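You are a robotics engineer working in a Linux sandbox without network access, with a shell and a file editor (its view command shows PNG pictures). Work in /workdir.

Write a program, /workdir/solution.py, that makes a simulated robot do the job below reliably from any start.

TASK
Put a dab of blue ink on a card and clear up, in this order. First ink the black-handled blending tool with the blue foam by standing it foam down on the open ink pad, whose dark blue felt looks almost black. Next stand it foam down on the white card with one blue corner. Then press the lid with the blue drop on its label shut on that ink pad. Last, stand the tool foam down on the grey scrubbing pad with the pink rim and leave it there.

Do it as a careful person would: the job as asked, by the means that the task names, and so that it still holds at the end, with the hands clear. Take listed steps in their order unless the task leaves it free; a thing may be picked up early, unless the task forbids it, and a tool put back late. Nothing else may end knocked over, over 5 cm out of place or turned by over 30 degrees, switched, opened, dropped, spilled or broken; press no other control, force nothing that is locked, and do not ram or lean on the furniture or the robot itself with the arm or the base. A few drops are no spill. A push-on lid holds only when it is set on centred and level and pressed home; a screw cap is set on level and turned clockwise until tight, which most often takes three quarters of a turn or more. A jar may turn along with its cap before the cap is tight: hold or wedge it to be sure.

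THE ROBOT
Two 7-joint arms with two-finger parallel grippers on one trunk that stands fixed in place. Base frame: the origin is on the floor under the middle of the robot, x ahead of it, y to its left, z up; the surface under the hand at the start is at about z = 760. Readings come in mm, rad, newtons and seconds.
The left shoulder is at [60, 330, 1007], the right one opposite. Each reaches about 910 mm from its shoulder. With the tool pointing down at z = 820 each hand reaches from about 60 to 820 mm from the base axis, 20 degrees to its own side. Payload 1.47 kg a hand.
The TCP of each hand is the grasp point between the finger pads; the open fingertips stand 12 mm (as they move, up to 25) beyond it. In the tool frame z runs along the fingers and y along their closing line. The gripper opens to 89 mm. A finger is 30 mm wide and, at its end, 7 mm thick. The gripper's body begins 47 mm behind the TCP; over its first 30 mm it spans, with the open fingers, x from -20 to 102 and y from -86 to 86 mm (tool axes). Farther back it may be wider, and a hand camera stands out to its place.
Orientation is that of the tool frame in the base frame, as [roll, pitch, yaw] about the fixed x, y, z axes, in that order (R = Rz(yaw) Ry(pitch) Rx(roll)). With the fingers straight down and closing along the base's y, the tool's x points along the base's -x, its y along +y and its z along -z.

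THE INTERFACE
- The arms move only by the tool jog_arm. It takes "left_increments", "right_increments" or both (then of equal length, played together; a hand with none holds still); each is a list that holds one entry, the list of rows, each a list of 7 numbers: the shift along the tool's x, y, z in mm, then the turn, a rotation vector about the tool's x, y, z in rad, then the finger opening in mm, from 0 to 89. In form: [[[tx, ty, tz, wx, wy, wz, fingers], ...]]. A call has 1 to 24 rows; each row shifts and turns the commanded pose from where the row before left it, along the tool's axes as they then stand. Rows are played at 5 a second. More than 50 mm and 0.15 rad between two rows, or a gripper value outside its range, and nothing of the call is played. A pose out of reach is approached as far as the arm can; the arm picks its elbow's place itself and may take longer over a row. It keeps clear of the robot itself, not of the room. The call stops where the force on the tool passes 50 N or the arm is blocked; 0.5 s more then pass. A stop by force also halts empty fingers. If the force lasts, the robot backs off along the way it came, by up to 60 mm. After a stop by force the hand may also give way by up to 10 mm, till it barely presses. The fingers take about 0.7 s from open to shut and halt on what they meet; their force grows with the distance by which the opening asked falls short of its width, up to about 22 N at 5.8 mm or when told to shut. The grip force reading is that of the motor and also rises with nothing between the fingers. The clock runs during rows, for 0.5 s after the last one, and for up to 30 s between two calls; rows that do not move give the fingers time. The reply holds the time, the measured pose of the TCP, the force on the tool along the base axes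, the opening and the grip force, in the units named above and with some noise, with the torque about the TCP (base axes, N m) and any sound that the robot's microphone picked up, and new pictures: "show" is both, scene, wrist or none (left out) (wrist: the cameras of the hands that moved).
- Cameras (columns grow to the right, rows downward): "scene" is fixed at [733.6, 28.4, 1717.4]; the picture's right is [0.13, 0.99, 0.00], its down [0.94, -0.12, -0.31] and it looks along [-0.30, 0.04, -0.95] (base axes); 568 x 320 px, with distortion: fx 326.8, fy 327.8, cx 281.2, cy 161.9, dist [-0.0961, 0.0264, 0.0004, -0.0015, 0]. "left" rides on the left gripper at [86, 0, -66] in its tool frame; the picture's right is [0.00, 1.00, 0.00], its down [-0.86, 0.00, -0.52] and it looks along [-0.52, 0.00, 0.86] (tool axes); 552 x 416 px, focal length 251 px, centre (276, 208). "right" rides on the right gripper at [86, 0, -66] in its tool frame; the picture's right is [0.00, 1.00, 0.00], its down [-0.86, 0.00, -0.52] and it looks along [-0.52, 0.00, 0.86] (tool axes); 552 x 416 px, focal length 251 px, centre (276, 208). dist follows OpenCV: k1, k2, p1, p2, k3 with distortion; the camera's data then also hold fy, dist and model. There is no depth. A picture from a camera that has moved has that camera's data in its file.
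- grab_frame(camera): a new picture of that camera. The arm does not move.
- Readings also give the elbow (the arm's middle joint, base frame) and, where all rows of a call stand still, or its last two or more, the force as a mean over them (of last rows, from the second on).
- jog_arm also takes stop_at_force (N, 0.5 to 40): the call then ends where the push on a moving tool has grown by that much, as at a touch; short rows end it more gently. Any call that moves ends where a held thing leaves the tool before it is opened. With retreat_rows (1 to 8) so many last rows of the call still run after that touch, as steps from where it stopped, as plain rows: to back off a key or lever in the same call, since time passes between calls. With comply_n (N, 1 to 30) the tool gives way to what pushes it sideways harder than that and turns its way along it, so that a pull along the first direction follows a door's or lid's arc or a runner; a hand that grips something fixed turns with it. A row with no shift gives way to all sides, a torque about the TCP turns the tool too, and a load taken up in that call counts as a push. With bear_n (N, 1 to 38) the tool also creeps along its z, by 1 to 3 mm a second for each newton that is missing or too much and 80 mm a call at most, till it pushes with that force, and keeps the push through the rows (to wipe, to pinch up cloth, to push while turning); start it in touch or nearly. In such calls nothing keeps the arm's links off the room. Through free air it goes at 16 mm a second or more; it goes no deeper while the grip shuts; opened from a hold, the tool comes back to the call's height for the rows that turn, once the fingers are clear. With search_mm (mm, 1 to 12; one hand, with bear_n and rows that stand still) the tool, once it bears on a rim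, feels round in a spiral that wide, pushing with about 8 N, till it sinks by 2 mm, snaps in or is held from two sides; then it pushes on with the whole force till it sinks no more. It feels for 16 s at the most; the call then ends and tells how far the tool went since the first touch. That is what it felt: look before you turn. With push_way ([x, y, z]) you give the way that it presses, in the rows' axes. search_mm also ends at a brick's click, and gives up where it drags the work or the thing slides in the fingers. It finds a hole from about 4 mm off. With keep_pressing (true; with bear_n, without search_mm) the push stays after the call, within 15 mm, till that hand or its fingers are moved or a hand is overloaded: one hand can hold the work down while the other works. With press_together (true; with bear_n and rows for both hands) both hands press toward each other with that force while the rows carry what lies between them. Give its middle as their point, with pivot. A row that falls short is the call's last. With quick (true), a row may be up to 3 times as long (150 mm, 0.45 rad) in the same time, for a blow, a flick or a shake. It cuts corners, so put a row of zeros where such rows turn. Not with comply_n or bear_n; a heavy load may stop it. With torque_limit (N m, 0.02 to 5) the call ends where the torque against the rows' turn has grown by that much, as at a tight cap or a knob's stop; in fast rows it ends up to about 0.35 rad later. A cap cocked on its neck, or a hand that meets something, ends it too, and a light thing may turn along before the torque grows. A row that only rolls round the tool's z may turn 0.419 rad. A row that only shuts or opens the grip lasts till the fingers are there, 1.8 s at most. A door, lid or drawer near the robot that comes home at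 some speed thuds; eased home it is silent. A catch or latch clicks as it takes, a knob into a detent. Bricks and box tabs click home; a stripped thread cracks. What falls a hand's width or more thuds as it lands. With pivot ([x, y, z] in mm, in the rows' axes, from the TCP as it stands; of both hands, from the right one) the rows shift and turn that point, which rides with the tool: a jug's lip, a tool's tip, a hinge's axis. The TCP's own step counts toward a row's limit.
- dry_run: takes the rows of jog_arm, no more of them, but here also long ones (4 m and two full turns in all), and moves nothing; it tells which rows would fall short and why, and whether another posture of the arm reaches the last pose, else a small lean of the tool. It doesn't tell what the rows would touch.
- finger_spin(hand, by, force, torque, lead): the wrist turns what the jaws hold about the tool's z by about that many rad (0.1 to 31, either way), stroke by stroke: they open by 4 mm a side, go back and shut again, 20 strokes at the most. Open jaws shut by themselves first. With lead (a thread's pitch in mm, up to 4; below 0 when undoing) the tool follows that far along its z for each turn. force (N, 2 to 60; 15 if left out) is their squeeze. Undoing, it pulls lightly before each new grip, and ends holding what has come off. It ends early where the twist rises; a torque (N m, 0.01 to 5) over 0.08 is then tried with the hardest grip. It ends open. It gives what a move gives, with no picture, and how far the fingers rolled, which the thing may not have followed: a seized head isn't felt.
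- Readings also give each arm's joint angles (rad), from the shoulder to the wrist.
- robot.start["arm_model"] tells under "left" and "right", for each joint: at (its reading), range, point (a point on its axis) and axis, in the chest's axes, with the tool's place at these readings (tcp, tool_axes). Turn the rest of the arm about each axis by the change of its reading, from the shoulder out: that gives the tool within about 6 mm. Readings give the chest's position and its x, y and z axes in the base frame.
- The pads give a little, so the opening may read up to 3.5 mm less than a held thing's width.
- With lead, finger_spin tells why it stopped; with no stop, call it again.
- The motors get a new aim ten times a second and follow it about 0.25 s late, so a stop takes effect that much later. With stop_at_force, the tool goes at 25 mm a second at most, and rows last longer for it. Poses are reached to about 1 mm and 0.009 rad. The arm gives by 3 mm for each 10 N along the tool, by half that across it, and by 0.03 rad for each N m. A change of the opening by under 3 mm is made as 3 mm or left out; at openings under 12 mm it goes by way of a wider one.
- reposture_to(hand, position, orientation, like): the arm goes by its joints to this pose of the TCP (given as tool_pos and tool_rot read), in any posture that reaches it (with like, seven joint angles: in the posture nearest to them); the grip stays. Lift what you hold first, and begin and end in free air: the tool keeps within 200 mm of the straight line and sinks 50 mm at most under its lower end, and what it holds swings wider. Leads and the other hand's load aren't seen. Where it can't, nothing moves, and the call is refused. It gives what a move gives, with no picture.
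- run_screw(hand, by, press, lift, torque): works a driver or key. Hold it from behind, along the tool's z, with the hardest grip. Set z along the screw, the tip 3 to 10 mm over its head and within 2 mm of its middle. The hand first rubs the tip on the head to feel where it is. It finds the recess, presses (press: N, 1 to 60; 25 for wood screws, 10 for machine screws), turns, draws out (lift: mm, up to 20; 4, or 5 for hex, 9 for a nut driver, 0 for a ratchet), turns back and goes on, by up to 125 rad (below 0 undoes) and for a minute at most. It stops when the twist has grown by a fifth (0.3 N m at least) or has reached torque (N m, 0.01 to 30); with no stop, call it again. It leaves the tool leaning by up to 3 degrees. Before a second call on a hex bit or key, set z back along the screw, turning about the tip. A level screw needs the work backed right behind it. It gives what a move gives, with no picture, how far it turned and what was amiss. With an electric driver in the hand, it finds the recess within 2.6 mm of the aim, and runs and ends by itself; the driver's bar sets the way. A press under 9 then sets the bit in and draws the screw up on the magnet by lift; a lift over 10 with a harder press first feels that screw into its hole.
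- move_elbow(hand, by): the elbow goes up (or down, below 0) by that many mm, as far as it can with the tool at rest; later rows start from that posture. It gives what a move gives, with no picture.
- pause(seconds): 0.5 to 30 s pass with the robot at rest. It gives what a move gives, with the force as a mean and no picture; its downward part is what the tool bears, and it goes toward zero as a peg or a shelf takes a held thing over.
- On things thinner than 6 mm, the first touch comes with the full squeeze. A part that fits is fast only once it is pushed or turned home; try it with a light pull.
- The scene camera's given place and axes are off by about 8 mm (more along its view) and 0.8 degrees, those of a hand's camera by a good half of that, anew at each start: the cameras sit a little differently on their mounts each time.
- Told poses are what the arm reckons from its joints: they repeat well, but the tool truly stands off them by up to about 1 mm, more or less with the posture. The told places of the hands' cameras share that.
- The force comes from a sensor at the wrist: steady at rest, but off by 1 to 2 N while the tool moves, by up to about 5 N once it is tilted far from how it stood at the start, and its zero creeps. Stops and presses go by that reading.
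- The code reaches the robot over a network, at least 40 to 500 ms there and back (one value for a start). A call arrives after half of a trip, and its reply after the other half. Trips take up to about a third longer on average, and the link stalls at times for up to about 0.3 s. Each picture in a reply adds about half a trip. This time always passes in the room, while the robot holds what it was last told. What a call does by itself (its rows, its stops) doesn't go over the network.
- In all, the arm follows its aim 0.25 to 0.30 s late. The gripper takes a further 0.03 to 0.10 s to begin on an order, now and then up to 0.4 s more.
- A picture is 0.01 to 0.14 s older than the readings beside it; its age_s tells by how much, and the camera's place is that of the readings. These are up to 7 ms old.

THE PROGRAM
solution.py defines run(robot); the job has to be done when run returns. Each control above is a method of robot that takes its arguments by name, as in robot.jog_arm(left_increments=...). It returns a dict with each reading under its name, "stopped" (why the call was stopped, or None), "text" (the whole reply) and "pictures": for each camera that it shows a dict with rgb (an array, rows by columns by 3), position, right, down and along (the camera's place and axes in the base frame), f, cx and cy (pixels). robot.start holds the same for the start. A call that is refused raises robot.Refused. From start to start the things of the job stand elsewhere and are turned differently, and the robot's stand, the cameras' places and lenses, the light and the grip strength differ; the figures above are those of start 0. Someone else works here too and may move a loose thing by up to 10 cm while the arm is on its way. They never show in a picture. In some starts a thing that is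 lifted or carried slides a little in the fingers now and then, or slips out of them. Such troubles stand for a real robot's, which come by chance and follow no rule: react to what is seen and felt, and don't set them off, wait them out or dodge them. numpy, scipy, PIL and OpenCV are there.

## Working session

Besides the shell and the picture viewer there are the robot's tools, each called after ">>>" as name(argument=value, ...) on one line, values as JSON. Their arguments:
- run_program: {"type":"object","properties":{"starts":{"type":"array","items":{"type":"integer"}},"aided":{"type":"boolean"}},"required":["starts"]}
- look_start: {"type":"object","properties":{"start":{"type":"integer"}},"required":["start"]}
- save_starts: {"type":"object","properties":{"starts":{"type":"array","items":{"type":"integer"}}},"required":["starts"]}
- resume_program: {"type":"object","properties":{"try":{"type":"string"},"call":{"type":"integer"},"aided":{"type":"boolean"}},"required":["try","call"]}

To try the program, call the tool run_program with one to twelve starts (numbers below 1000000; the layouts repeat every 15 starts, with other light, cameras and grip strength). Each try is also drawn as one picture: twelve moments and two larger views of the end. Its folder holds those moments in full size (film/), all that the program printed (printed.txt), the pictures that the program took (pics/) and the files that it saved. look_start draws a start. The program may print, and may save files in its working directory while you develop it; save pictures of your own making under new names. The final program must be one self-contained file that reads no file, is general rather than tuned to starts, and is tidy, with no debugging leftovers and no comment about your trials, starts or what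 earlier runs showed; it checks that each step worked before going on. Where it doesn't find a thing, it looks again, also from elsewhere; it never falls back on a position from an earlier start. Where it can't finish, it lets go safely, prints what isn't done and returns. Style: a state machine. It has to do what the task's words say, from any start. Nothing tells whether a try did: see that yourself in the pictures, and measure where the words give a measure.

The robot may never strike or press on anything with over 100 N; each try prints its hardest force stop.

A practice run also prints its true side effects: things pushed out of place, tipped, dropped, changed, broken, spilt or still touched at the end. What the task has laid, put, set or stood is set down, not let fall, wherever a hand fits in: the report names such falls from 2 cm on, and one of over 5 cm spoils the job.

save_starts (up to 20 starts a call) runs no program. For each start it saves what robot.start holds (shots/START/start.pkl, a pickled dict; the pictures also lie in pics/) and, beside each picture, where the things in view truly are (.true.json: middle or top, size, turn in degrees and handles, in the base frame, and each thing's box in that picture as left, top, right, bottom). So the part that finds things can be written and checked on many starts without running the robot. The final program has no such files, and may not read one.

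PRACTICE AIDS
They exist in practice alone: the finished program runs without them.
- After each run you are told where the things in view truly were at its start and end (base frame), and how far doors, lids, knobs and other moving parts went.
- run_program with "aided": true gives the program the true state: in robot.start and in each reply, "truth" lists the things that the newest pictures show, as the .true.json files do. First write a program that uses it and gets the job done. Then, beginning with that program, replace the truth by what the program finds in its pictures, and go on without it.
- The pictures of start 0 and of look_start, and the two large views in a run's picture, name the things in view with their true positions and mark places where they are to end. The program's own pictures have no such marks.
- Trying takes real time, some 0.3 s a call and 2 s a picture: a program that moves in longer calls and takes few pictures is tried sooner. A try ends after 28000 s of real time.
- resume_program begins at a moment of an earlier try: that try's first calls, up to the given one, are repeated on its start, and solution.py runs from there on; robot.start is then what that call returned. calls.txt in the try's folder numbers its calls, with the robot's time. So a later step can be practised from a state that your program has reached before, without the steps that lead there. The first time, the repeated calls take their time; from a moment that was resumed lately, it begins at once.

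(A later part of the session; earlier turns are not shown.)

```bash
cd /workdir && cat src/c_vision.py
```

```text
# -------------------------------------------------------------------- vision

DESK_HUE = np.array([0.225, -0.21])    # log red/green and blue/green of the wood in white light


def fingertip(opening):
    """How far the fingertips stand beyond the TCP."""
    return float(np.interp(opening, [0, 14, 40, 69, 89], [24.5, 25.2, 24.2, 18.8, 12]))


def gripper_parts(opening):
    """The convex pieces of the gripper that its own camera sees."""
    gap, tip = opening / 2, fingertip(opening)
    sections = [(16, gap, gap + 7, tip), (16, gap, gap + 8, tip - 14), (16, gap, gap + 14, tip - 22),
                (16, gap, gap + 16, tip - 40), (22, gap - 3, gap + 28, tip - 44),
                (22, gap / 2, 0.6 * gap + 42, -52), (22, 0, 0.6 * gap + 42, -70)]
    for side in (-1, 1):
        rings = [[[x, side * y, z] for x in (-half, half) for y in (inner, outer)]
                 for half, inner, outer, z in sections]
        for ring, following in zip(rings, rings[1:]):
            yield np.array(ring + following)
    yield np.array(list(itertools.product((-20, 30), (-50, 50), (-54, -70))))


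def fill(image, pixels, value):
    hull = cv2.convexHull(np.round(8 * np.clip(pixels, -3000, 3000)).astype(np.int32))
    cv2.fillConvexPoly(image, hull, value, shift=3)


def sample(image, pixels):
    return cv2.remap(image, pixels.astype(np.float32), None, cv2.INTER_LINEAR)


def soften(image):
    return cv2.blur(cv2.blur(image, (71, 71)), (71, 71))


def disc(size):
    return cv2.getStructuringElement(cv2.MORPH_ELLIPSE, (int(size) | 1,) * 2)


def told_pose(picture):
    return Pose(picture['position'], np.array([picture[k] for k in ('right', 'down', 'along')]).T)


class View:
    """One picture of a hand camera: where it was taken from, and its colours."""

    def __init__(self, picture, lens, opening, mount, hue):
        self.rgb = np.asarray(picture['rgb'], np.float32)
        self.grey = self.rgb.mean(2)
        self.focal = picture['f']
        self.centre = np.array([picture['cx'], picture['cy']]) - 0.5
        self.told = told_pose(picture)
        self.hand = self.told * lens.inverse()
        self.remount(mount)
        self.free = np.ones(self.grey.shape, np.uint8)
        self.hide(gripper_parts(opening), self.hand)
        self.read_colours(hue)

    def remount(self, mount):
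        self.eye = self.told * Pose(mount[:3], turn(mount[3:]))

    def project(self, points):
        q = (points - self.eye.p) @ self.eye.R
        return self.centre + self.focal * q[..., :2] / np.maximum(q[..., 2:], 1e-3)

    def onto(self, pixels, z):
        """Where these pixels' rays meet the height z."""
        flat = (pixels - self.centre) / self.focal
        rays = np.concatenate([flat, np.ones_like(flat[..., :1])], -1) @ self.eye.R.T
        return self.eye.p + rays * (z - self.eye.p[2]) / np.minimum(rays[..., 2:], -1e-3)

    def hide(self, parts, pose):
        """Leave what these parts cover out of all later measuring."""
        covered = np.zeros_like(self.free)
        for points in parts:
            fill(covered, self.project(pose(points)), 1)
        self.free[cv2.dilate(covered, disc(7)) > 0] = 0

    def read_colours(self, hue):
        """Rate each pixel from -1 to 1 for each colour, with the desk as the standard."""
        r, g, b = cv2.split(np.log(cv2.GaussianBlur(self.rgb, (0, 0), 0.8) + 4))
        hues = np.dstack([r - g, b - g])
        desk = self.free > 0
        self.hue = np.median(hues[desk], 0) if hue is None else hue
        desk &= np.abs(hues - self.hue).max(2) < 0.08
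        weight = desk.astype(np.float32) + 0.02
        light = g - soften(np.where(desk, g, np.median(g[desk] if desk.any() else g)) * weight) / soften(weight)
        unclipped = np.clip((252 - self.rgb.min(2, keepdims=True)) / 15, 0, 1)
        red, blue = cv2.split(np.float32((hues - self.hue + DESK_HUE) * unclipped))
        warm, purple = (red - blue) / 2, red + blue
        self.bluish = blue - np.maximum(red, 0)
        tests = {
            'black': [(-0.05 - light - 2.4 * np.maximum(warm, 0)) / 0.2, (0.3 + warm) / 0.1],
            'pale': [(light + 0.25) / 0.2, (0.11 - warm) / 0.05, (0.25 - purple) / 0.1],
            'tan': [(light + 0.6) / 0.2, (warm - 0.07) / 0.04, (0.1 * np.maximum(light, 0) - 0.095 - purple) / 0.04],
            'blue': [(light + 0.8) / 0.2, (-0.15 - warm) / 0.08, (purple - 0.05) / 0.08],
            'pink': [(light + 1.0) / 0.2, (warm - 0.02) / 0.05, (purple - 0.22) / 0.1]}
        self.colour = {name: np.clip(np.min(terms, 0), -1, 1) for name, terms in tests.items()}


def calibrate(views, spot):
    """Find the camera's mounting error and the desk's height from overlapping pictures.

    They are the values with which all pictures put the grain of the desk
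    around spot in the same place.
    """
    half, patch = 260, 20
    grid = np.dstack(np.meshgrid(spot[0] + np.arange(-half, half), spot[1] + np.arange(-half, half)))
    told = np.r_[np.zeros(6), spot[2]]
    scale = np.array([1, 1, 1, 0.005, 0.005, 0.005, 1])
    guess = told
    for reach in (20, 10, 4):
        plans = []
        for view in views:
            view.remount(guess[:6])
            pixels = view.project(np.dstack([grid, np.full(grid.shape[:2], guess[6])]))
            plan = np.log(sample(view.grey, pixels) + 10)
            seen = sample(cv2.erode(view.free, disc(2 * reach + 5)), pixels)
            seen = cv2.erode(seen, np.ones((2 * patch + 7,) * 2, np.uint8), borderValue=0)
            plans.append((view, cv2.GaussianBlur(plan, (0, 0), 1.6) - cv2.GaussianBlur(plan, (0, 0), 6), seen))
        pairs = []
        for (one, plan, seen), (other, other_plan, other_seen) in itertools.combinations(plans, 2):
            matches = []
            wide = patch + reach
            for row, col in itertools.product(range(wide, 2 * half - wide - 1, patch), repeat=2):
                if seen[row, col] and other_seen[row, col]:
                    match = match_patch(plan[row - patch:row + patch + 1, col - patch:col + patch + 1],
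                                        other_plan[row - wide:row + wide + 1, col - wide:col + wide + 1])
                    if match:
                        here = np.r_[grid[row, col], guess[6]]
                        matches.append((one.project(here), other.project(here + np.r_[match[0], 0]), match[1]))
            if matches:
                pairs.append((one, other, *map(np.array, zip(*matches))))

        def misfit(x):
            for view in views:
                view.remount(x[:6])
            gaps = [np.einsum('nk,nkl->nl', (one.onto(a, x[6]) - other.onto(b, x[6]))[:, :2], weight).ravel()
                    for one, other, a, b, weight in pairs]
            return np.concatenate(gaps + [(x - told) / (10 * scale)])

        for loss in ('soft_l1', 'cauchy'):
            guess = least_squares(misfit, guess, loss=loss, x_scale=scale).x
    if abs(guess[6] - spot[2]) < 3:      # nothing speaks against the told height
        mount = least_squares(lambda x: misfit(np.r_[x, spot[2]]), guess[:6], loss='cauchy', x_scale=scale[:6]).x
        guess = np.r_[mount, spot[2]]
    for view in views:
        view.remount(guess[:6])
    return guess[:6], guess[6]


def match_patch(patch, area):
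    """Where the patch lies in the area, from its middle, with a 2 x 2 weight; or None."""
    scores = cv2.matchTemplate(area, patch, cv2.TM_CCOEFF_NORMED)
    _, best, _, (col, row) = cv2.minMaxLoc(scores)
    if best < 0.6 or min(col, row) == 0 or max(col, row) == len(scores) - 1:
        return None
    n = scores[row - 1:row + 2, col - 1:col + 2]
    mixed = (n[0, 2] + n[2, 0] - n[2, 2] - n[0, 0]) / 4
    sharpness = np.array([[2 * best - n[1, 0] - n[1, 2], mixed], [mixed, 2 * best - n[0, 1] - n[2, 1]]])
    if np.linalg.eigvalsh(sharpness)[0] < 1e-3:
        return None
    fine = np.linalg.solve(sharpness, [(n[1, 2] - n[1, 0]) / 2, (n[2, 1] - n[0, 1]) / 2])
    if np.abs(fine).max() > 1.5:
        return None
    return fine + [col, row] - len(scores) // 2, 2.5 * np.linalg.cholesky(sharpness / max(1 - best, 0.08))


class Matcher:
    """Tells how well a thing, drawn at some pose, agrees with the colours in some views."""

    def __init__(self, thing, views, near):
        self.thing, self.views = thing, views
        self.colours = list(dict.fromkeys(colour for colour, _ in thing.parts))
        self.points = np.vstack([points for _, points in thing.parts])
        self.ends = np.cumsum([0] + [len(points) for _, points in thing.parts])
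        self.ratings = [np.dstack([0 * view.grey] + [self.rating(view, colour, near) for colour in self.colours])
                        for view in views]

    def rating(self, view, colour, near):
        if colour.startswith('not'):
            return -view.colour[colour[4:]] * view.free
        rating = view.colour[colour] * view.free
        if self.thing is TOOL:      # against a wide patch of its own colour a part tells nothing
            radius = (23 if colour == 'tan' else 15) * view.focal / norm(near - view.eye.p)
            core = cv2.distanceTransform(np.uint8(rating > 0), cv2.DIST_L2, 5) > radius
            wide = cv2.distanceTransform(np.uint8(~core), cv2.DIST_L2, 5) < 1.2 * radius
            rating[wide & (rating > 0)] = 0.1
        return rating

    def drawings(self, pose):
        """For each view: the thing's colour numbers, their ratings, and which pixels are in sight."""
        for view, ratings in zip(self.views, self.ratings):
            pixels = view.project(pose(self.points))
            size = np.array(view.grey.shape[::-1])
            low = np.clip(pixels.min(0), 0, size - 1).astype(int)
            high = np.clip(pixels.max(0) + 2, low + 1, size).astype(int)
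            window = np.s_[low[1]:high[1], low[0]:high[0]]
            drawing = np.zeros((high - low)[::-1], np.uint8)
            from_above = pose.inverse()(view.eye.p)[2] > self.thing.middle[2] / 2
            for k in range(len(self.thing.parts))[::1 if from_above else -1]:
                number = self.colours.index(self.thing.parts[k][0]) + 1
                fill(drawing, pixels[self.ends[k]:self.ends[k + 1]] - low, number)
            yield drawing, np.take_along_axis(ratings[window], drawing[..., None], 2)[..., 0], view.free[window]

    def score(self, pose):
        """The pixels that agree, less those that do not."""
        return sum(rated.sum() for _, rated, _ in self.drawings(pose))

    def agreement(self, pose):
        """The mean rating of each colour's visible pixels, in the view where it is worst."""
        bins = len(self.colours) + 1
        return np.min([np.bincount(drawing.ravel(), rated.ravel(), bins)
                       / (np.bincount(drawing.ravel(), free.ravel(), bins) + 10)
                       for drawing, rated, free in self.drawings(pose)], 0)[1:]

    def accepts(self, pose, share):
        """Is this share of the thing in sight, and does it look as it should?"""
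        span = np.linspace(-0.45, 0.45, 7)
        points = pose(np.array(list(itertools.product(span, span, (0.1, 0.5, 0.9)))) * self.thing.size)
        sight = min(sample(view.free, view.project(points)[None]).mean() for view in self.views)
        return sight > share and all(self.agreement(pose) > self.thing.least)

    def refine(self, pose, ways):
        """Climb to the best pose; the rows of ways are first steps, as for Pose.nudged."""
        ways = np.array(ways, float)
        x = np.zeros(len(ways))
        for step in (1.0, 0.4):
            simplex = x + step * np.vstack([0 * x, np.eye(len(x))])
            x = minimize(lambda x: 5 * x @ x - self.score(pose.nudged(x @ ways, self.thing.middle)), x,
                         method='Nelder-Mead', options=dict(initial_simplex=simplex, xatol=0.04, fatol=np.inf, maxfev=250)).x
        return pose.nudged(x @ ways, self.thing.middle)


STEPS = np.diag([5, 5, 5, 0.12, 0.12, 0.12])
SLIDE = STEPS[[0, 1, 5]]
FREE_DOUBT = np.array([20, 20, 20, 0.5, 0.5, 0.5])
FLAT_DOUBT = np.array([20, 20, 20, 1e-4, 1e-4, 0.5])


def tool_ways(pose):
    """The five ways in which the tool can be seen to move."""
    return np.vstack([STEPS[:3], np.c_[np.zeros((2, 3)), 0.12 * pose.R[:, :2].T]])


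def bare_desk(view, grid):
    """At which of these places does the view show nothing but the desk?"""
    bare = np.max([view.colour[name] for name in ('black', 'pale', 'pink')], 0) < 0
    return cv2.medianBlur(sample(np.uint8(bare) * view.free, view.project(grid)), 3) > 0


def patches(view, thing, floor):
    """The middles of the patches in a view that could be the thing's key colour."""
    z = floor + thing.key_height
    grid = np.dstack(np.meshgrid(np.arange(330, 950, 2.0), np.arange(-650, 650, 2.0), z))
    plan = sample(np.maximum(view.colour[thing.key], 0) * view.free, view.project(grid))
    width = int(thing.key_size / 2) | 1
    if thing is TOOL:      # the handle hides the middle of the drum; labels are of its colour, but wide
        plan = cv2.morphologyEx(cv2.medianBlur(plan, 3), cv2.MORPH_CLOSE, disc(width + 2))
        plan -= np.minimum(plan, cv2.dilate(cv2.erode(plan, disc(2 * width + 1)), disc(3 * width)))
    strength = cv2.blur(plan, (width, width)) - 0.8 * cv2.blur(plan, (2 * width + 1,) * 2)
    found = []
    while len(found) < (12 if thing is TOOL else 4):
        _, best, _, (col, row) = cv2.minMaxLoc(strength)
        if best < 0.12:
            break
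        found.append(grid[row, col])
        cv2.circle(strength, (col, row), width, 0, -1)
    return found


def guesses(thing, patch, floor):
    """The poses in which the thing would show its key colour at this patch."""
    foot = np.r_[patch[:2], floor]
    if thing is not TOOL:
        key = np.array([23, -3, 0]) if thing is LID else np.zeros(3)
        return [level(foot, yaw) * Pose(-key) for yaw in rad(np.arange(0, 360 if thing is LID else 180, 10))]
    lying = Pose([0, 0, LYING_HEIGHT], turn([0, LYING_TILT, 0])) * Pose(-DRUM)
    return [level(foot)] + [level(foot, yaw) * lying for yaw in rad(np.arange(0, 360, 12))]


def is_right_one(view, thing, pose, familiar):
    """Does it show the blue that tells it from others of its kind, as far as this view can tell?"""
    if thing is TOOL:
        if pose.tilt < UPRIGHT:
            return familiar
        eye = pose.inverse()(view.eye.p)
        foam = lathe(*itertools.product((-2, 0, 2), (12, 14, 16)))
        blue = np.sort(sample(view.bluish, view.project(pose(foam))[None])[0])[-6]
        return blue > (0.16 if eye[2] < 0 and norm(eye) < 280 else -0.06)
    if thing is CARD and not familiar:
        corners = np.stack([outline(140 - 2 * d, 108 - 2 * d, 0, 1)[::5] for d in (5, 8, 11)])
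        blue = np.sort(sample(view.bluish, view.project(pose(corners))).mean(0))
        return blue[3] - blue[2] > 0.06 and blue[2] - blue[0] < 0.08
    return True


def search(view, thing, desk, last=None):
    """The pose of the thing in a view, or None; last is where it was seen before."""
    floor = np.clip(last.p[2], desk, desk + PAD.height) if last and last.tilt < UPRIGHT else desk
    found = []
    for poses in [guesses(thing, patch, floor) for patch in patches(view, thing, floor)] + [[last]] * bool(last):
        matcher = Matcher(thing, [view], poses[0].p)
        pose = matcher.refine(max(poses, key=matcher.score), SLIDE)
        familiar = last is not None and norm(pose.p - last.p) < 200
        if matcher.accepts(pose, 0.7 if familiar else 0.9) and is_right_one(view, thing, pose, familiar):
            found.append((familiar + np.mean(matcher.agreement(pose)), pose))
    return max(found, key=lambda entry: entry[0])[1] if found else None


def trace(view, thing, pose, doubt):
    """Fit the lid's label or the pad's flange to its edges in a view, to a fraction of a pixel.

    doubt bounds the change of the pose, as for Pose.nudged. Gives None where the edges are not there.
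    """
    half, margin, rising = (LABEL / 2, 4, -1) if thing is LID else (FLANGE / 2, 9, 1)
    points, outward = [], []
    for axis, side in itertools.product((0, 1), (-1, 1)):
        normal, along = side * np.eye(3)[axis], np.eye(3)[1 - axis]
        faces_eye = pose.inverse()(view.eye.p) @ normal > half[axis]
        z = LID.height if thing is LID else 0 if faces_eye else FLANGE_HEIGHT
        for t in np.arange(margin - half[1 - axis], half[1 - axis] - margin, 1.5):
            points.append([half[axis] * normal + (t + d) * along + z * UP for d in (-0.5, 0, 0.5)])
            outward.append(normal)
    points, outward = np.array(points), np.array(outward)
    x = np.zeros(6)
    for reach in (7, 4, 2.5):
        pixels = view.project(pose.nudged(x, thing.middle)(points))
        beyond = view.project(pose.nudged(x, thing.middle)(points[:, 1] + outward)) - pixels[:, 1]
        normals = (pixels[:, 2] - pixels[:, 0])[:, ::-1] * [1, -1]
        normals *= (np.sign((normals * beyond).sum(1)) / norm(normals, axis=1))[:, None]
        offsets = np.arange(-reach - 1, reach + 1.1, 0.25)
        lines = [pixels[:, k, None] + offsets[:, None] * normals[:, None] for k in range(3)]
        profile = np.mean([sample(view.grey, line) for line in lines], 0)
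        slope = rising * gaussian_filter1d(profile, 3, axis=1, order=1)
        peak = slope[:, 4:-4].argmax(1) + 4
        before, at, after = (slope[np.arange(len(peak)), peak + d] for d in (-1, 0, 1))
        edge = offsets[peak] + 0.125 * (after - before) / np.maximum(2 * at - before - after, 1e-6)
        seen = sample(view.free, lines[1]).min(1) > 0
        good = seen & (at > 0.015 * profile.mean(1)) & (at >= np.maximum(before, after))
        target = pixels[:, 1] + edge[:, None] * normals

        def gaps(x):
            return ((view.project(pose.nudged(x, thing.middle)(points[:, 1])) - target) * normals).sum(1)[good]

        x = least_squares(lambda x: np.r_[gaps(x), x / doubt], x, loss='soft_l1' if reach > 5 else 'cauchy',
                          f_scale=0.4, x_scale=STEPS.diagonal()).x
    close = np.abs(gaps(x)) < 0.8
    if close.sum() < 0.7 * seen.sum() or np.abs(outward[good][close]).sum(0)[:2].min() < 15:
        return None
    return pose.nudged(x, thing.middle)


def find_in_hand(view, thing, expected):
    """The pose of a held thing, which may have slid or swung between the fingers; or None."""
    matcher = Matcher(thing, [view], expected.p)
    hand, between = view.hand, expected.inverse()(view.hand([0, 0, 15]))
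    slips = [np.r_[hand.R @ [x, 0, z], hand.R[:, 1] * swing]
             for x, z, swing in itertools.product((0, -7, 7), (0, -7, 7, 14), (0, -0.25, 0.25, -0.5, 0.5))]
    pose = max((expected.nudged(slip, between) for slip in slips),
               key=lambda pose: matcher.score(pose) - 20 * norm(pose.p - expected.p))
    if thing is LID:
        ways = np.array([np.r_[5 * hand.R[:, 0], 0, 0, 0], np.r_[5 * hand.R[:, 2], 0, 0, 0],
                         np.r_[0, 0, 0, 0.12 * hand.R[:, 1]]])
        return trace(view, LID, expected, FREE_DOUBT) or trace(view, LID, matcher.refine(pose, ways), FREE_DOUBT)
    pose = matcher.refine(pose, tool_ways(pose))
    return pose if matcher.accepts(pose, 0.3) else None
```

```bash
cd /workdir && cat src/d_arm.py; cat dev/hook.py
```

```text
# ---------------------------------------------------------------------- arms

REACH = 642                  # from the shoulder to the middle of the wrist, nearly stretched
WRIST_LENGTH = 247           # from the TCP back to the wrist's last bend
WRIST_OFFSET = 76            # of that bend from the hand's axis
ROLL_LIMIT = rad(158)
OPEN = 89


def attitude(yaw, lean):
    """The hand's axes with the camera on the side of yaw and the fingers leaning that way."""
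    return turn(yaw * UP) @ turn([0, -lean, 0]) @ np.diag([1.0, -1.0, -1.0])


def swing_and_twist(R):
    """The hand's axes as a swing away from straight down, followed by a twist about the vertical."""
    swing = swing_to(-R[:, 2])
    twist = bearing(turn(-swing) @ R[:, 0])
    return turn(-twist * UP) @ swing, twist


def angle_between(one, other):
    return np.arccos(np.clip((np.trace(one.R.T @ other.R) - 1) / 2, -1, 1))


def hand_at(point, R, own_point):
    """The pose with axes R that has its own_point at point."""
    return Pose(point - R @ own_point, R)


def finger_corner(opening):
    """The lowest point of the fingers of a leaning hand."""
    return np.array([-15.5, 0.0, fingertip(opening)])


@functools.lru_cache
def hand_points(opening):
    """Points that fill the fingers, and points that fill the rest of the hand."""
    def block(*limits):
        half = np.array(list(itertools.product(
            *(np.linspace(low, high, int((high - low) / 12) + 2) for low, high in limits))))
        return np.vstack([half, half * [1, -1, 1]])
    gap = opening / 2
    return block((-15.5, 15.5), (gap, gap + 8), (-20, fingertip(opening))), np.vstack([
        block((-20, 20), (gap, gap + 30), (-47, -20)), block((-20, 20), (0, gap + 42), (-80, -47)),
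        block((20, 102), (0, 45), (-90, -47)), block((-48, 48), (0, 55), (-170, -80))])


class Arm:
    """One arm with its gripper and camera, and what it holds."""

    def __init__(self, robot, name):
        self.robot, self.name, self.reply = robot, name, robot.start
        self.side = 1 if name == 'left' else -1
        self.shoulder = np.array(robot.start['chest position']) + [60, 330 * self.side, 0]
        self.lens = self.pose.inverse() * told_pose(robot.start['pictures'][name])
        self.mount, self.hue, self.calibrated = np.zeros(6), None, False
        self.grip = OPEN
        self.load = self.held = None      # the thing in the fingers, and its pose in the hand's frame
        self.parked = self.heard_snap = False

    def reading(self, name):
        return self.reply[f'{self.name}_{name}']

    @property
    def pose(self):
        return Pose(self.reading('tool_pos'), Rotation.from_euler('xyz', self.reading('tool_rot')).as_matrix())

    def direction(self, point):
        return bearing(point - self.shoulder)

    def roll(self, pose):
        """About how far the last joint is turned in this pose."""
        return wrap(swing_and_twist(pose.R)[1] - self.direction(pose([0, 0, -WRIST_LENGTH])))

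    def strain(self, pose):
        """0 for an easy pose, more toward the arm's limits, infinite beyond them."""
        wrist = pose.inverse()(self.shoulder) + [0, 0, WRIST_LENGTH]
        stretch = np.hypot(wrist[2], norm(wrist[:2]) - WRIST_OFFSET)
        roll = abs(self.roll(pose))
        if stretch > REACH or roll > ROLL_LIMIT:
            return np.inf
        return max(0, stretch - REACH + 50) / 25 + (roll / ROLL_LIMIT) ** 2

    def aimed_at(self, spot, distance, yaw, lean):
        """The pose in which the camera looks at the spot."""
        return hand_at(spot, attitude(yaw, lean), self.lens([0, 0, distance]))

    def way(self, start, goal, pivot):
        """Poses from start to goal, with the hand's point pivot going straight."""
        (swing, twist), (last_swing, last_twist) = swing_and_twist(start.R), swing_and_twist(goal.R)
        roll = self.roll(start)
        if norm(start.p - self.pose.p) < 5:      # near half a turn, only the joint tells which way round
            joint = self.side * self.reading('joint angles')[6]
            roll = joint + wrap(roll - joint)
        turned = wrap(last_twist - self.roll(goal) - twist + roll) + self.roll(goal) - roll
        count = 1 + int(max(norm(goal.p - start.p) / 40, (abs(turned) + norm(last_swing - swing)) / 0.13))
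        poses = []
        for t in np.linspace(0, 1, count + 1):
            R = turn((twist + t * turned) * UP) @ turn(swing + t * (last_swing - swing)) @ attitude(0, 0)
            poses.append(hand_at(start(pivot) + t * (goal(pivot) - start(pivot)), R, pivot))
        return poses

    def is_cramped(self):
        """Is this a posture from which reaching out may wind a joint to its stop?"""
        joints = np.array(self.reading('joint angles'))
        return joints[1] < 0.05 or np.abs(joints[[0, 2, 4]]).max() > 2.1

    def unwind(self, goal):
        """Go to the goal by the joints, ending with the elbow up and the wrist unwound."""
        self.parked = False
        self.reply = self.robot.reposture_to(
            hand=self.name, position=goal.p.tolist(), orientation=Rotation.from_matrix(goal.R).as_euler('xyz').tolist(),
            like=[-self.side * float(self.direction(goal.p)), 0.4, 0, 1.6, 0, 1.2, 0])
        if self.reply['stopped']:
            raise Trouble(f'the {self.name} arm was stopped: {self.reply["stopped"]}')

    def points(self):
        """Points that fill the hand and its load."""
        load = [self.held(points) for points in self.load.body] if self.load else []
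        return np.vstack([*hand_points(round(self.reading('opening'))), *load])

    def play(self, poses, step=48, **options):
        """Go through the poses by rows of at most step mm. Tells why that was stopped, if so."""
        rows = []
        for before, pose in zip([self.pose] + poses, poses):
            change = before.inverse() * pose
            spin = Rotation.from_matrix(change.R).as_rotvec()
            count = 1 + int(max(norm(change.p) / step, norm(spin) / 0.145))
            rows += [np.r_[turn(-spin * k / count) @ change.p / count, spin / count, self.grip].tolist()
                     for k in range(count)]
        self.parked = False
        for first in range(0, len(rows), 24):
            self.reply = self.robot.jog_arm(**{f'{self.name}_increments': [rows[first:first + 24]]}, **options)
            self.heard_snap |= 'snap' in self.reply['text']
            if self.reply['stopped']:
                break
        return self.reply['stopped']

    def move(self, *poses, within=6.0):
        """Move through free air and come to rest at the last pose."""
        goal = poses[-1]
        for _ in range(4):
            stopped = self.play([*poses, goal, goal])
            if self.load and (stopped or not self.holds()):
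                self.play([self.pose] * 4)
                self.check_load()
            if stopped:
                raise Trouble(f'the {self.name} arm was stopped: {stopped}')
            if np.abs(self.pose.p - goal.p).max() < within:
                return
            poses = [goal]
        if norm(self.pose.p - goal.p) > 6:
            raise Trouble(f'the {self.name} arm fell short of its aim')

    def rise(self, by):
        self.move(self.pose.shifted(by * UP))

    def lower(self, z, force, creep):
        """Lower the TCP to z, the last creep mm slowly. Tells whether it met that force first."""
        start = self.pose
        heights = np.r_[np.arange(start.p[2], z + creep, -4.5), np.arange(min(z + creep, start.p[2]), z, -1.2), z, z]
        touched = self.play([start.shifted((h - start.p[2]) * UP) for h in heights[1:]], stop_at_force=force)
        self.check_load()
        return bool(touched)

    def press(self, z, force):
        """Push down on something that the TCP meets at z, till it snaps or bears that force, and ease off.

        The arm bends under the load, so each step also gives way sideways. Tells whether the push was made.
        """
        idle, steps = np.array(self.reading('force')), []
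        self.heard_snap = pushed = False
        while not pushed and len(steps) < 22 and self.pose.p[2] > z - 8:
            load = self.reading('force') - idle
            if load[2] > 8 and self.pose.p[2] > z + 5:
                break
            pushed = self.heard_snap or load[2] > force
            steps.append(np.r_[0.3 * load[:2], -2.5])
            if self.play([self.pose.shifted(steps[-1])] * 3):
                return False
        self.play([self.pose.shifted(-back) for back in np.cumsum(steps[::-1], 0)])
        return pushed

    def set_grip(self, opening):
        self.grip = opening
        self.play([self.pose] * 2)

    def take(self, thing, pose, least, most):
        """Shut the fingers on a thing that lies at pose and is least to most mm wide."""
        self.set_grip(0)
        if not least < self.reading('opening') < most:
            raise Trouble(f'the fingers missed the {thing.name}')
        self.load, self.held = thing, self.pose.inverse() * pose

    def holds(self):
        return self.load is not None and self.reading('opening') > (55 if self.load is LID else 5)

    def check_load(self):
        if self.load and not self.holds():
            raise Trouble(f'the {self.load.name} slipped out of the fingers')

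    def let_go(self):
        self.load = None
        self.set_grip(min(OPEN, max(self.grip, self.reading('opening') + 24)))

    def look(self):
        picture = self.robot.grab_frame(camera=self.name)['pictures'][self.name]
        view = View(picture, self.lens, self.reading('opening'), self.mount, self.hue)
        self.hue = view.hue
        return view


# ==== development hook ====
import pickle, time, os, traceback
NAMES={PAD:'blue ink pad',LID:'blue ink pad lid',CARD:'white card with a blue corner',SCRUBBER:'stamp scrubbing pad',TOOL:'blending tool for blue ink'}
LOG=[]; TRUTH={}; EV=[]
def ev(*a):
    EV.append(' '.join(str(np.round(x,1).tolist()) if isinstance(x,(np.ndarray,float,np.floating,list,tuple)) else str(x) for x in a))
def true_pose(th):
    T=TRUTH
    if NAMES[th] not in T or (th is TOOL and 'blue foam pad' not in T): return None
    t=T[NAMES[th]]
    if th is CARD:
        c=np.array(t['own_corners']); return level([*c.mean(0)[:2],760],bearing(c[3]-c[0]+c[2]-c[1]))
    if th is TOOL:
        f=np.array(T['blue foam pad']['centre']); a=np.array(t['centre'])-f; a/=norm(a)
        return Pose(f-3*a,turn(swing_to(a)))
    return level([*t['centre'][:2],t['centre'][2]-th.height/2],rad(t['yaw']))
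def cmp(tag,th,pose):
    tp=true_pose(th)
    if pose is None: return ev('  ',tag,th.name,'NONE')
    if tp is None: return ev('  ',tag,th.name,pose.p,'tilt',np.degrees(pose.tilt))
    a=np.degrees(np.arccos(min(1,pose.R[:,2]@tp.R[:,2])) if th is TOOL else wrap(2*(pose.yaw-tp.yaw))/2)
    ev('  ',tag,th.name,pose.p,'tilt',np.degrees(pose.tilt),'err',pose.p-tp.p,a,'truetilt',TRUTH[NAMES[th]].get('tilt'))
class Spy:
    def __init__(s,r): s.r=r; s.start=r.start; s.Refused=r.Refused; s.n=0; s.t=0
    def __getattr__(s,k):
        def f(**kw):
            try: r=getattr(s.r,k)(**kw)
            except s.Refused as e: ev('   REFUSED',k,str(e)[:200]); raise
            s.n+=1; s.t=r.get('time',s.t)
            for t in r.get('truth',[]): TRUTH[t['name']]=t
            if s.n>520: raise KeyboardInterrupt
            if k=='jog_arm':
                h='left' if 'left_increments' in kw else 'right'; rows=kw[h+'_increments'][0]
                CALLS.append(f"{s.n} {STATE[0]} {h[0]} rows {len(rows)} {kw.get('stop_at_force','')} grip {rows[-1][6]} goal {GOAL[0].p.round(1).tolist()} off {(r[h+'_tool_pos']-GOAL[0].p).round(1).tolist()} F {r[h+'_force']} T {r[h+'_wrist_torque']} open {r[h+'_opening']} gf {r[h+'_grasp_force']} q {r[h+'_joint angles']} t {s.t} {str(r['stopped'])[:60]}")
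            if k=='reposture_to': CALLS.append(f"{s.n} {STATE[0]} {kw['hand'][0]} REPOSTURE q {r[kw['hand']+'_joint angles']} t {s.t} {r['stopped']}")
            heard=[l for l in r['text'].split('\n') if 'heard' in l]
            if r.get('stopped') or heard:
                h='left' if 'left_increments' in kw else 'right'
                ev('   call',s.n,k,'STOP',str(r.get('stopped'))[:150],heard and heard[0][:80],np.array(r.get(h+'_tool_pos',0)),'F',np.array(r.get(h+'_force',0)),'T',np.array(r.get(h+'_wrist_torque',0))*1000,'open',r.get(h+'_opening'))
            if k=='grab_frame':
                a=[a for a in JOB.arms if a.name==kw['camera']][0]; pic=dict(r['pictures'][a.name]); pic['rgb']=cv2.imencode('.png',np.asarray(pic['rgb']))[1]
                LOG.append(dict(pic=pic,hand=a.name,lens=(a.lens.p,a.lens.R),opening=a.reading('opening'),truth=dict(TRUTH),state=STATE[0],call=s.n,load=a.load and a.load.name,held=a.load and (a.held.p,a.held.R),poses={t.name:(p.p,p.R) for t,p in JOB.poses.items()}))
            return r
        return f
STATE=['']; CALLS=[]; GOAL=[None]
def wrapm(cls,name,after=None,before=None):
    f=getattr(cls,name)
    @functools.wraps(f)
    def g(self,*a,**k):
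        if before: before(self,*a,**k)
        r=f(self,*a,**k)
        if after: after(self,r,*a,**k)
        return r
    setattr(cls,name,g)
for n in 'survey inspect_tool take_tool place_tool inspect_lid take_lid make_room seat_lid press_lid recover finish'.split():
    def b(self,n=n): STATE[0]=n; ev(n,self.arm.name[0],'call',self.robot.n,'t',float(self.robot.t),'pic',len(LOG))
    wrapm(Job,n,before=b)
wrapm(Arm,'play',None,lambda s,poses,*a,**k:GOAL.__setitem__(0,poses[-1]))
def deg(R): s,t=swing_and_twist(R); return np.degrees([t,norm(s)])
wrapm(Job,'survey',lambda s,r:[ev('   mount',s.arm.mount[:3],np.degrees(s.arm.mount[3:]).round(2).tolist().__str__(),s.desk)]+[cmp('survey',t,p) for t,p in s.poses.items()])
wrapm(Job,'find_tool',lambda s,r:cmp('two views',TOOL,s.poses[TOOL]))
wrapm(Job,'find_lid',lambda s,r:cmp('traced',LID,r))
wrapm(Job,'measure_pad',lambda s,r:cmp('traced',PAD,r))
wrapm(Arm,'press',lambda s,r,*a:ev('   pressed',r,'snap',s.heard_snap))
wrapm(Job,'follow',lambda s,r,v,t:cmp('follow',t,s.poses[t] if r else None))
wrapm(Job,'grasp',lambda s,r,t,g,*a:ev('   gripped',s.arm.name,s.arm.reading('opening'),'yaw,lean',deg(g.R),'off',s.arm.pose.p-g.p),lambda s,t,*a:cmp('before grasp',t,s.poses[t]))
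wrapm(Job,'release',None,lambda s:s.arm.load and ev('   release at',(s.arm.pose*s.arm.held).p,'tilt',np.degrees((s.arm.pose*s.arm.held).tilt),'yaw,lean',deg(s.arm.pose.R),'F',np.array(s.arm.reading('force')),'rel pad',s.poses[PAD].inverse()((s.arm.pose*s.arm.held).p).round(2).tolist().__str__() if s.arm.load is LID else ''))
_fih=find_in_hand
def find_in_hand(view,thing,expected):
    r=_fih(view,thing,expected); cmp('in hand',thing,r)
    if r: ev('      slid',view.hand.R.T@(r.p-expected.p),np.degrees(Rotation.from_matrix(view.hand.R.T@r.R@expected.R.T@view.hand.R).as_rotvec()))
    return r
_print=print
def print(*a): _print(*a); ev('>>>',*a)
def run(robot):
    global JOB
    for t in robot.start.get('truth',[]): TRUTH[t['name']]=t
    JOB=Job(Spy(robot)); t=time.process_time()
    try: JOB.run()
    except BaseException: print(traceback.format_exc())
    _print('calls',JOB.robot.n,'pics',len(LOG),'time',JOB.robot.t,'cpu',round(time.process_time()-t))
    open('moves.txt','w').write('\n'.join(CALLS)+'\n')
    open('events.txt','w').write('\n'.join(EV)+'\n')
    pickle.dump(dict(log=LOG,desk=JOB.desk,mount={a.name:a.mount for a in JOB.arms},hue={a.name:a.hue for a in JOB.arms}),open('log.pkl','wb'))
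```

```bash
cd /workdir && sed -n 1,330p src/e_job.py
```

```text
# ------------------------------------------------------------------- the job

TOLD_DESK = 760.0
CARRY_HEIGHT = 33            # over the desk: a load is carried just over the flat things
TRAVEL_HEIGHT = 112          # an empty hand passes over a tool that stands on a pad
LOOK_HEIGHT = 100            # and stays this high to look
PARK_HEIGHT = 235
TOUCH = 3.5                  # N
SNAP_FORCE = 38              # the lid is shut at this push at the latest
TRIES = 14                   # for each step
STEPS_OF_JOB = {PAD: 'stand the tool on the ink pad', CARD: 'stand the tool on the card',
                LID: 'press the lid shut on the ink pad', SCRUBBER: 'leave the tool on the scrubbing pad'}

# Views that tell a camera's mounting apart from the desk's height: shift of
# the spot looked at (ahead, inward), distance, and yaw and lean in degrees.
SURVEY = [(0, 80, 380, 0, 31), (-60, -90, 380, 0, 31), (-60, 60, 230, -85, 5),
          (-60, 0, 220, 0, 0), (30, -60, 230, 85, 5), (40, 0, 220, 0, 50)]
LOOKOUTS = [(600, -150), (650, 150), (480, -330), (480, 330), (450, 0), (760, 0), (720, -300), (760, 300)]
DESK_GRID = np.dstack(np.meshgrid(np.arange(400, 800, 4.0), np.arange(-300, 300, 4.0), TOLD_DESK))


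class Job:
    """The state machine. Each state is a method that returns the next state."""

    def __init__(self, robot):
        self.robot = robot
        self.arms = [Arm(robot, 'right'), Arm(robot, 'left')]
        self.arm = self.arms[0]           # the one at work; the other one is parked
        self.desk = TOLD_DESK
        self.poses = {}                   # where each thing was seen last
        self.todo = list(STEPS_OF_JOB)
        self.bare = np.zeros(DESK_GRID.shape[:2], bool)
        self.blocked = []                 # where the fingers met something on their way down
        self.tries = self.misses = 0
        self.tool_in_doubt = False
        self.taken_at = None              # the hand's pose where it took its load
        self.errand = None                # where the tool in the hand is to go: thing, spot, upright or not
        self.placed_on = None             # the thing on which the tool was set down last
        self.lid_pressed = self.lid_laid_aside = False

    def run(self):
        state = self.next_step
        while state:
            try:
                state = state()
            except (Trouble, self.robot.Refused) as trouble:
                print(f'{state.__name__}: {trouble}')
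                self.misses += 1
                self.tool_in_doubt = True
                state = {self.recover: self.next_step, self.finish: None}.get(state, self.recover)
        for step in self.todo:
            print('Not done:', STEPS_OF_JOB[step])
        if not self.todo:
            print('All done.')

    # ---- states

    def next_step(self):
        self.tries += 1
        if not self.todo or self.tries > TRIES:
            return self.finish
        if not all(arm.calibrated for arm in self.arms):
            return self.survey
        return self.inspect_lid if self.todo[0] is LID else self.inspect_tool

    def survey(self):
        """Calibrate one hand camera, and find in its pictures what they show."""
        self.use(next(arm for arm in reversed(self.arms) if not arm.calibrated))
        arm = self.arm
        middle = np.array([620, 130 * arm.side, self.desk])
        views = []
        for ahead, inward, distance, yaw, lean in SURVEY:
            spot = middle + [ahead, -inward * arm.side, 0]
            self.travel(arm.aimed_at(spot, distance, arm.direction(middle) + arm.side * rad(yaw), rad(lean)))
            views.append(arm.look())
        arm.mount, self.desk = calibrate(views, middle)
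        arm.calibrated = True
        for view in views:
            self.bare |= bare_desk(view, DESK_GRID)
        for thing in (TOOL, PAD, CARD, LID, SCRUBBER):
            sights = [(search(view, thing, self.desk, self.poses.get(thing)), view) for view in views]
            sights = [(norm(pose.p - view.eye.p), pose) for pose, view in sights if pose]
            if sights:
                self.poses[thing] = min(sights, key=lambda sight: sight[0])[1]
        self.tries = 0
        return self.next_step

    def inspect_tool(self):
        """See how the tool stands or lies, and with that whether the step is done."""
        view = self.find_tool()
        target = self.todo[0]
        if self.placed_on is target and self.stands_on(target):
            self.follow(view, target)
            if self.stands_on(target):
                self.step_done()
                if not self.todo or self.todo[0] is LID:
                    return self.next_step
        self.find(self.todo[0])
        return self.take_tool

    def take_tool(self):
        arm, grasp, opening, self.errand = self.plan_tool()
        self.use(arm)
        planned = self.poses[TOOL]
        self.travel(grasp.shifted(50 * UP), opening)
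        matcher = Matcher(TOOL, [arm.look()], planned.p)
        seen = matcher.refine(planned, SLIDE[:2] if planned.tilt < UPRIGHT else SLIDE)
        if not matcher.accepts(seen, 0.4) or norm(seen.p - planned.p) > 12:
            raise Trouble('the tool is not where it was')
        self.poses[TOOL], self.placed_on = seen, None
        self.grasp(TOOL, seen * planned.inverse() * grasp, 7, 36)
        return self.place_tool

    def place_tool(self):
        """Carry the tool to its place, look at both once more, and set it down."""
        arm = self.arm
        target, spot, upright = self.errand
        for attempt in range(6):
            if target:
                spot = self.spot_on(target)
            _, goal = self.plan_rest(arm, arm.pose, arm.held, spot, upright, 3 if attempt else 0.7)
            if goal is None:
                raise Trouble('the place for the tool is out of reach')
            hover = goal.shifted(max(14, self.desk + CARRY_HEIGHT - spot[2]) * UP)
            error = (arm.pose * arm.held).p - (hover * arm.held).p
            if attempt and norm(error[:2]) < 6 and angle_between(arm.pose, hover) < 0.1:
                break
            self.travel(hover)
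            view = self.look(target)
            if target and not self.follow(view, target):
                raise Trouble(f'the {target.name} is not where it was')
        else:
            raise Trouble('the tool did not come to rest over its place')
        arm.move(hover, within=1.2)
        if not arm.lower(goal.p[2] - 9, TOUCH, 15):
            raise Trouble('the tool met nothing to rest on')
        if arm.pose.p[2] > goal.p[2] + 9:
            raise Trouble('the tool met something on its way down')
        self.placed_on = target
        self.release()
        return self.next_step

    def inspect_lid(self):
        """See where the lid is, and with that what is left to do about it."""
        if self.tool_in_doubt:
            self.find_tool()
        lid = self.find_lid()
        height = lid.p[2] - self.desk
        seated = lid.tilt < rad(2.1) and 3 < height < SEAT_HEIGHT + 2.8
        if height < 3:
            self.find(PAD)
        elif seated or PAD not in self.poses or norm(lid.p - self.poses[PAD].p) > 80:
            self.poses[PAD] = level(np.r_[lid.p[:2], self.desk], lid.yaw)
        if not seated:
            self.lid_pressed = False
            return self.take_lid
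        if not self.lid_pressed:
            return self.press_lid
        self.step_done()
        return self.next_step

    def take_lid(self):
        plan = self.plan_lid()
        if plan is None:
            return self.make_room
        arm, grasp = plan
        self.use(arm)
        planned = self.poses[LID]
        self.travel(grasp.shifted(45 * UP), LID_OPENING)
        self.grasp(LID, self.lid_still_there(arm.look()) * planned.inverse() * grasp, 59, 74)
        self.lid_laid_aside = False
        return self.seat_lid

    def make_room(self):
        """The tool stands in the way of the lid's work: see to it that it is moved."""
        self.find(CARD)
        self.find_tool()
        return self.take_tool

    def seat_lid(self):
        """Hook one lowered corner of the lid over the pad's rim, draw it tight, and level the lid.

        The light pad slides into that corner, which takes up the error of measuring.
        """
        arm = self.arm
        seat = min(self.seats(self.measure_pad()), key=lambda seat: angle_between(seat, arm.pose * arm.held))

        def hooked(corner, outward, up, tilt):
            lid = turn(swing_to(corner * [0.07, 0.105, 0] * tilt + UP))
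            pivot = corner * SLEEVE_CORNER
            return seat * hand_at(pivot + corner * [outward, outward, up], lid, pivot) * arm.held.inverse()

        corner = min((np.array([x, y, 1]) for x in (-1, 1) for y in (-1, 1)),
                     key=lambda corner: self.cost(arm, hooked(corner, 0, 0, 1), OPEN, (TOOL,)))
        arm.move(hooked(corner, 1.7, CARRY_HEIGHT - SEAT_HEIGHT, 1))
        self.look(PAD)
        arm.move(hooked(corner, 1.7, 13, 1), within=0.6)
        self.check_lid_grip()
        low = hooked(corner, 1.7, 1.4, 1).p[2]
        if arm.lower(low, TOUCH, 8) and arm.pose.p[2] > low + 2.5:
            raise Trouble('the lid met the rim of the ink pad')
        stages = [(0, 1.4, 1), (-1.5, 1.4, 1), (-3, 1.4, 1), (-3, 1.4, 1),
                  (-3.4, 1.4, 0.7), (-3.8, 1.4, 0.4), (-4.2, 1.4, 0), (-4.2, 0.7, 0), (-4.2, 0, 0), (-4.2, 0, 0)]
        arm.play([hooked(corner, *stage) for stage in stages], stop_at_force=2 * TOUCH)
        self.release()
        return self.next_step

    def press_lid(self):
        """Press on the middle of the lid with the shut fingers till it snaps."""
        planned = self.poses[LID]
        arm, press = self.plan_press()
        self.use(arm)
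        self.travel(press.shifted(35 * UP), OPEN)
        press = press.shifted((self.lid_still_there(arm.look()).p - planned.p) * [1, 1, 0])
        arm.grip = 0
        arm.move(press.shifted(20 * UP))
        arm.move(press.shifted(3 * UP), within=1.5)
        self.lid_pressed = arm.press(press.p[2], SNAP_FORCE) or arm.heard_snap
        return self.next_step

    def recover(self):
        """Set down what the hand still holds: the tool where it was taken, the lid on a bare place."""
        arm = self.arm
        if arm.holds():
            rest = self.taken_at
            if arm.load is LID:
                rest = self.plan_rest(arm, arm.pose, arm.held, self.free_spot(arm.pose.p), True, 3)[1] or rest
                self.lid_laid_aside = True
            with contextlib.suppress(Trouble):
                self.travel(rest.shifted(20 * UP))
        if arm.holds():
            with contextlib.suppress(Trouble):
                gap = arm.pose(arm.points())[:, 2].min() - self.desk
                arm.lower(arm.pose.p[2] - gap - 5, TOUCH, 40)
        self.release()
        return self.next_step

    def finish(self):
        self.park()
        return None

    def step_done(self):
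        print('Done:', STEPS_OF_JOB[self.todo.pop(0)])
        self.tries = 0

    # ---- moving

    def use(self, arm):
        """Make this the arm at work, with the other one out of its way."""
        other = self.arms[arm is self.arms[0]]
        if not other.parked:
            self.arm = other
            self.park()
        self.arm = arm

    def park(self):
        self.swing_over(400, 600 * self.arm.side)
        self.arm.parked = True

    def swing_over(self, x, y):
        """Take the empty hand high up and over to this place, ending in a roomy posture."""
        arm = self.arm
        place = np.array([x, y, self.desk + PARK_HEIGHT])
        goal = Pose(place, attitude(arm.direction(place), 0))
        if arm.pose.p[2] < place[2] - 20:
            arm.play([arm.pose.shifted((place[2] - arm.pose.p[2]) * UP)])
        try:
            arm.unwind(goal)
        except self.robot.Refused:
            self.cross(goal, OPEN)

    def travel(self, goal, opening=OPEN):
        if not self.arm.load and self.arm.is_cramped():
            self.swing_over(630, 230 * self.arm.side)
        self.cross(goal, opening)

    def cross(self, goal, opening):
        """Go up as far as needed, over to the goal and down to it."""
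        arm = self.arm
        points = arm.points()
        way = arm.way(arm.pose, goal, arm.held(arm.load.middle) if arm.load else np.zeros(3))
        for height in (CARRY_HEIGHT, TRAVEL_HEIGHT) if arm.load else (TRAVEL_HEIGHT,):
            raised = [pose.shifted(max(0, self.desk + height - pose(points)[:, 2].min()) * UP) for pose in way]
            if arm.load is not LID or not any(self.touches(pose(points), TOOL) for pose in raised):
                break
        if raised[0].p[2] > way[0].p[2] + 5:
            arm.move(raised[0])
        if not arm.load:
            arm.grip = opening
        arm.move(*raised[1:], raised[-1], goal)

    def grasp(self, thing, grasp, least, most):
        """Come straight down to the grasp and shut the fingers."""
        arm = self.arm
        arm.move(Pose(np.r_[grasp.p[:2], arm.pose.p[2] - 10], grasp.R), within=0.9)
        if arm.lower(grasp.p[2], TOUCH + 1, 5):
            if arm.pose.p[2] > grasp.p[2] + 7:
                self.blocked.append(grasp.p)
                raise Trouble(f'the fingers met something over the {thing.name}')
            arm.rise(2.5)
        self.taken_at = arm.pose
        arm.take(thing, self.poses[thing], least, most)
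        del self.poses[thing]

    def check_lid_grip(self):
        if self.arm.reading('opening') < SKIRT_GRIP:
            raise Trouble('the lid sits badly in the fingers')

    def release(self):
        """Open the fingers and draw the hand straight up."""
        arm = self.arm
        if arm.load:
            pose = arm.pose * arm.held
            self.poses[arm.load] = pose if arm.holds() else level(np.r_[pose.p[:2], self.desk], pose.yaw)
        arm.let_go()
        arm.rise(max(0, self.desk + TRAVEL_HEIGHT - arm.pose(arm.points())[:, 2].min()))

    # ---- looking

    def look(self, thing):
        """A view in which to see the thing. A load is measured anew in it; it and the tool are left out."""
        arm = self.arm
        view = arm.look()
        if arm.load:
            pose = find_in_hand(view, arm.load, view.hand * arm.held)
            if pose:
                arm.held = view.hand.inverse() * pose
            view.hide(arm.load.body, view.hand * arm.held)
```

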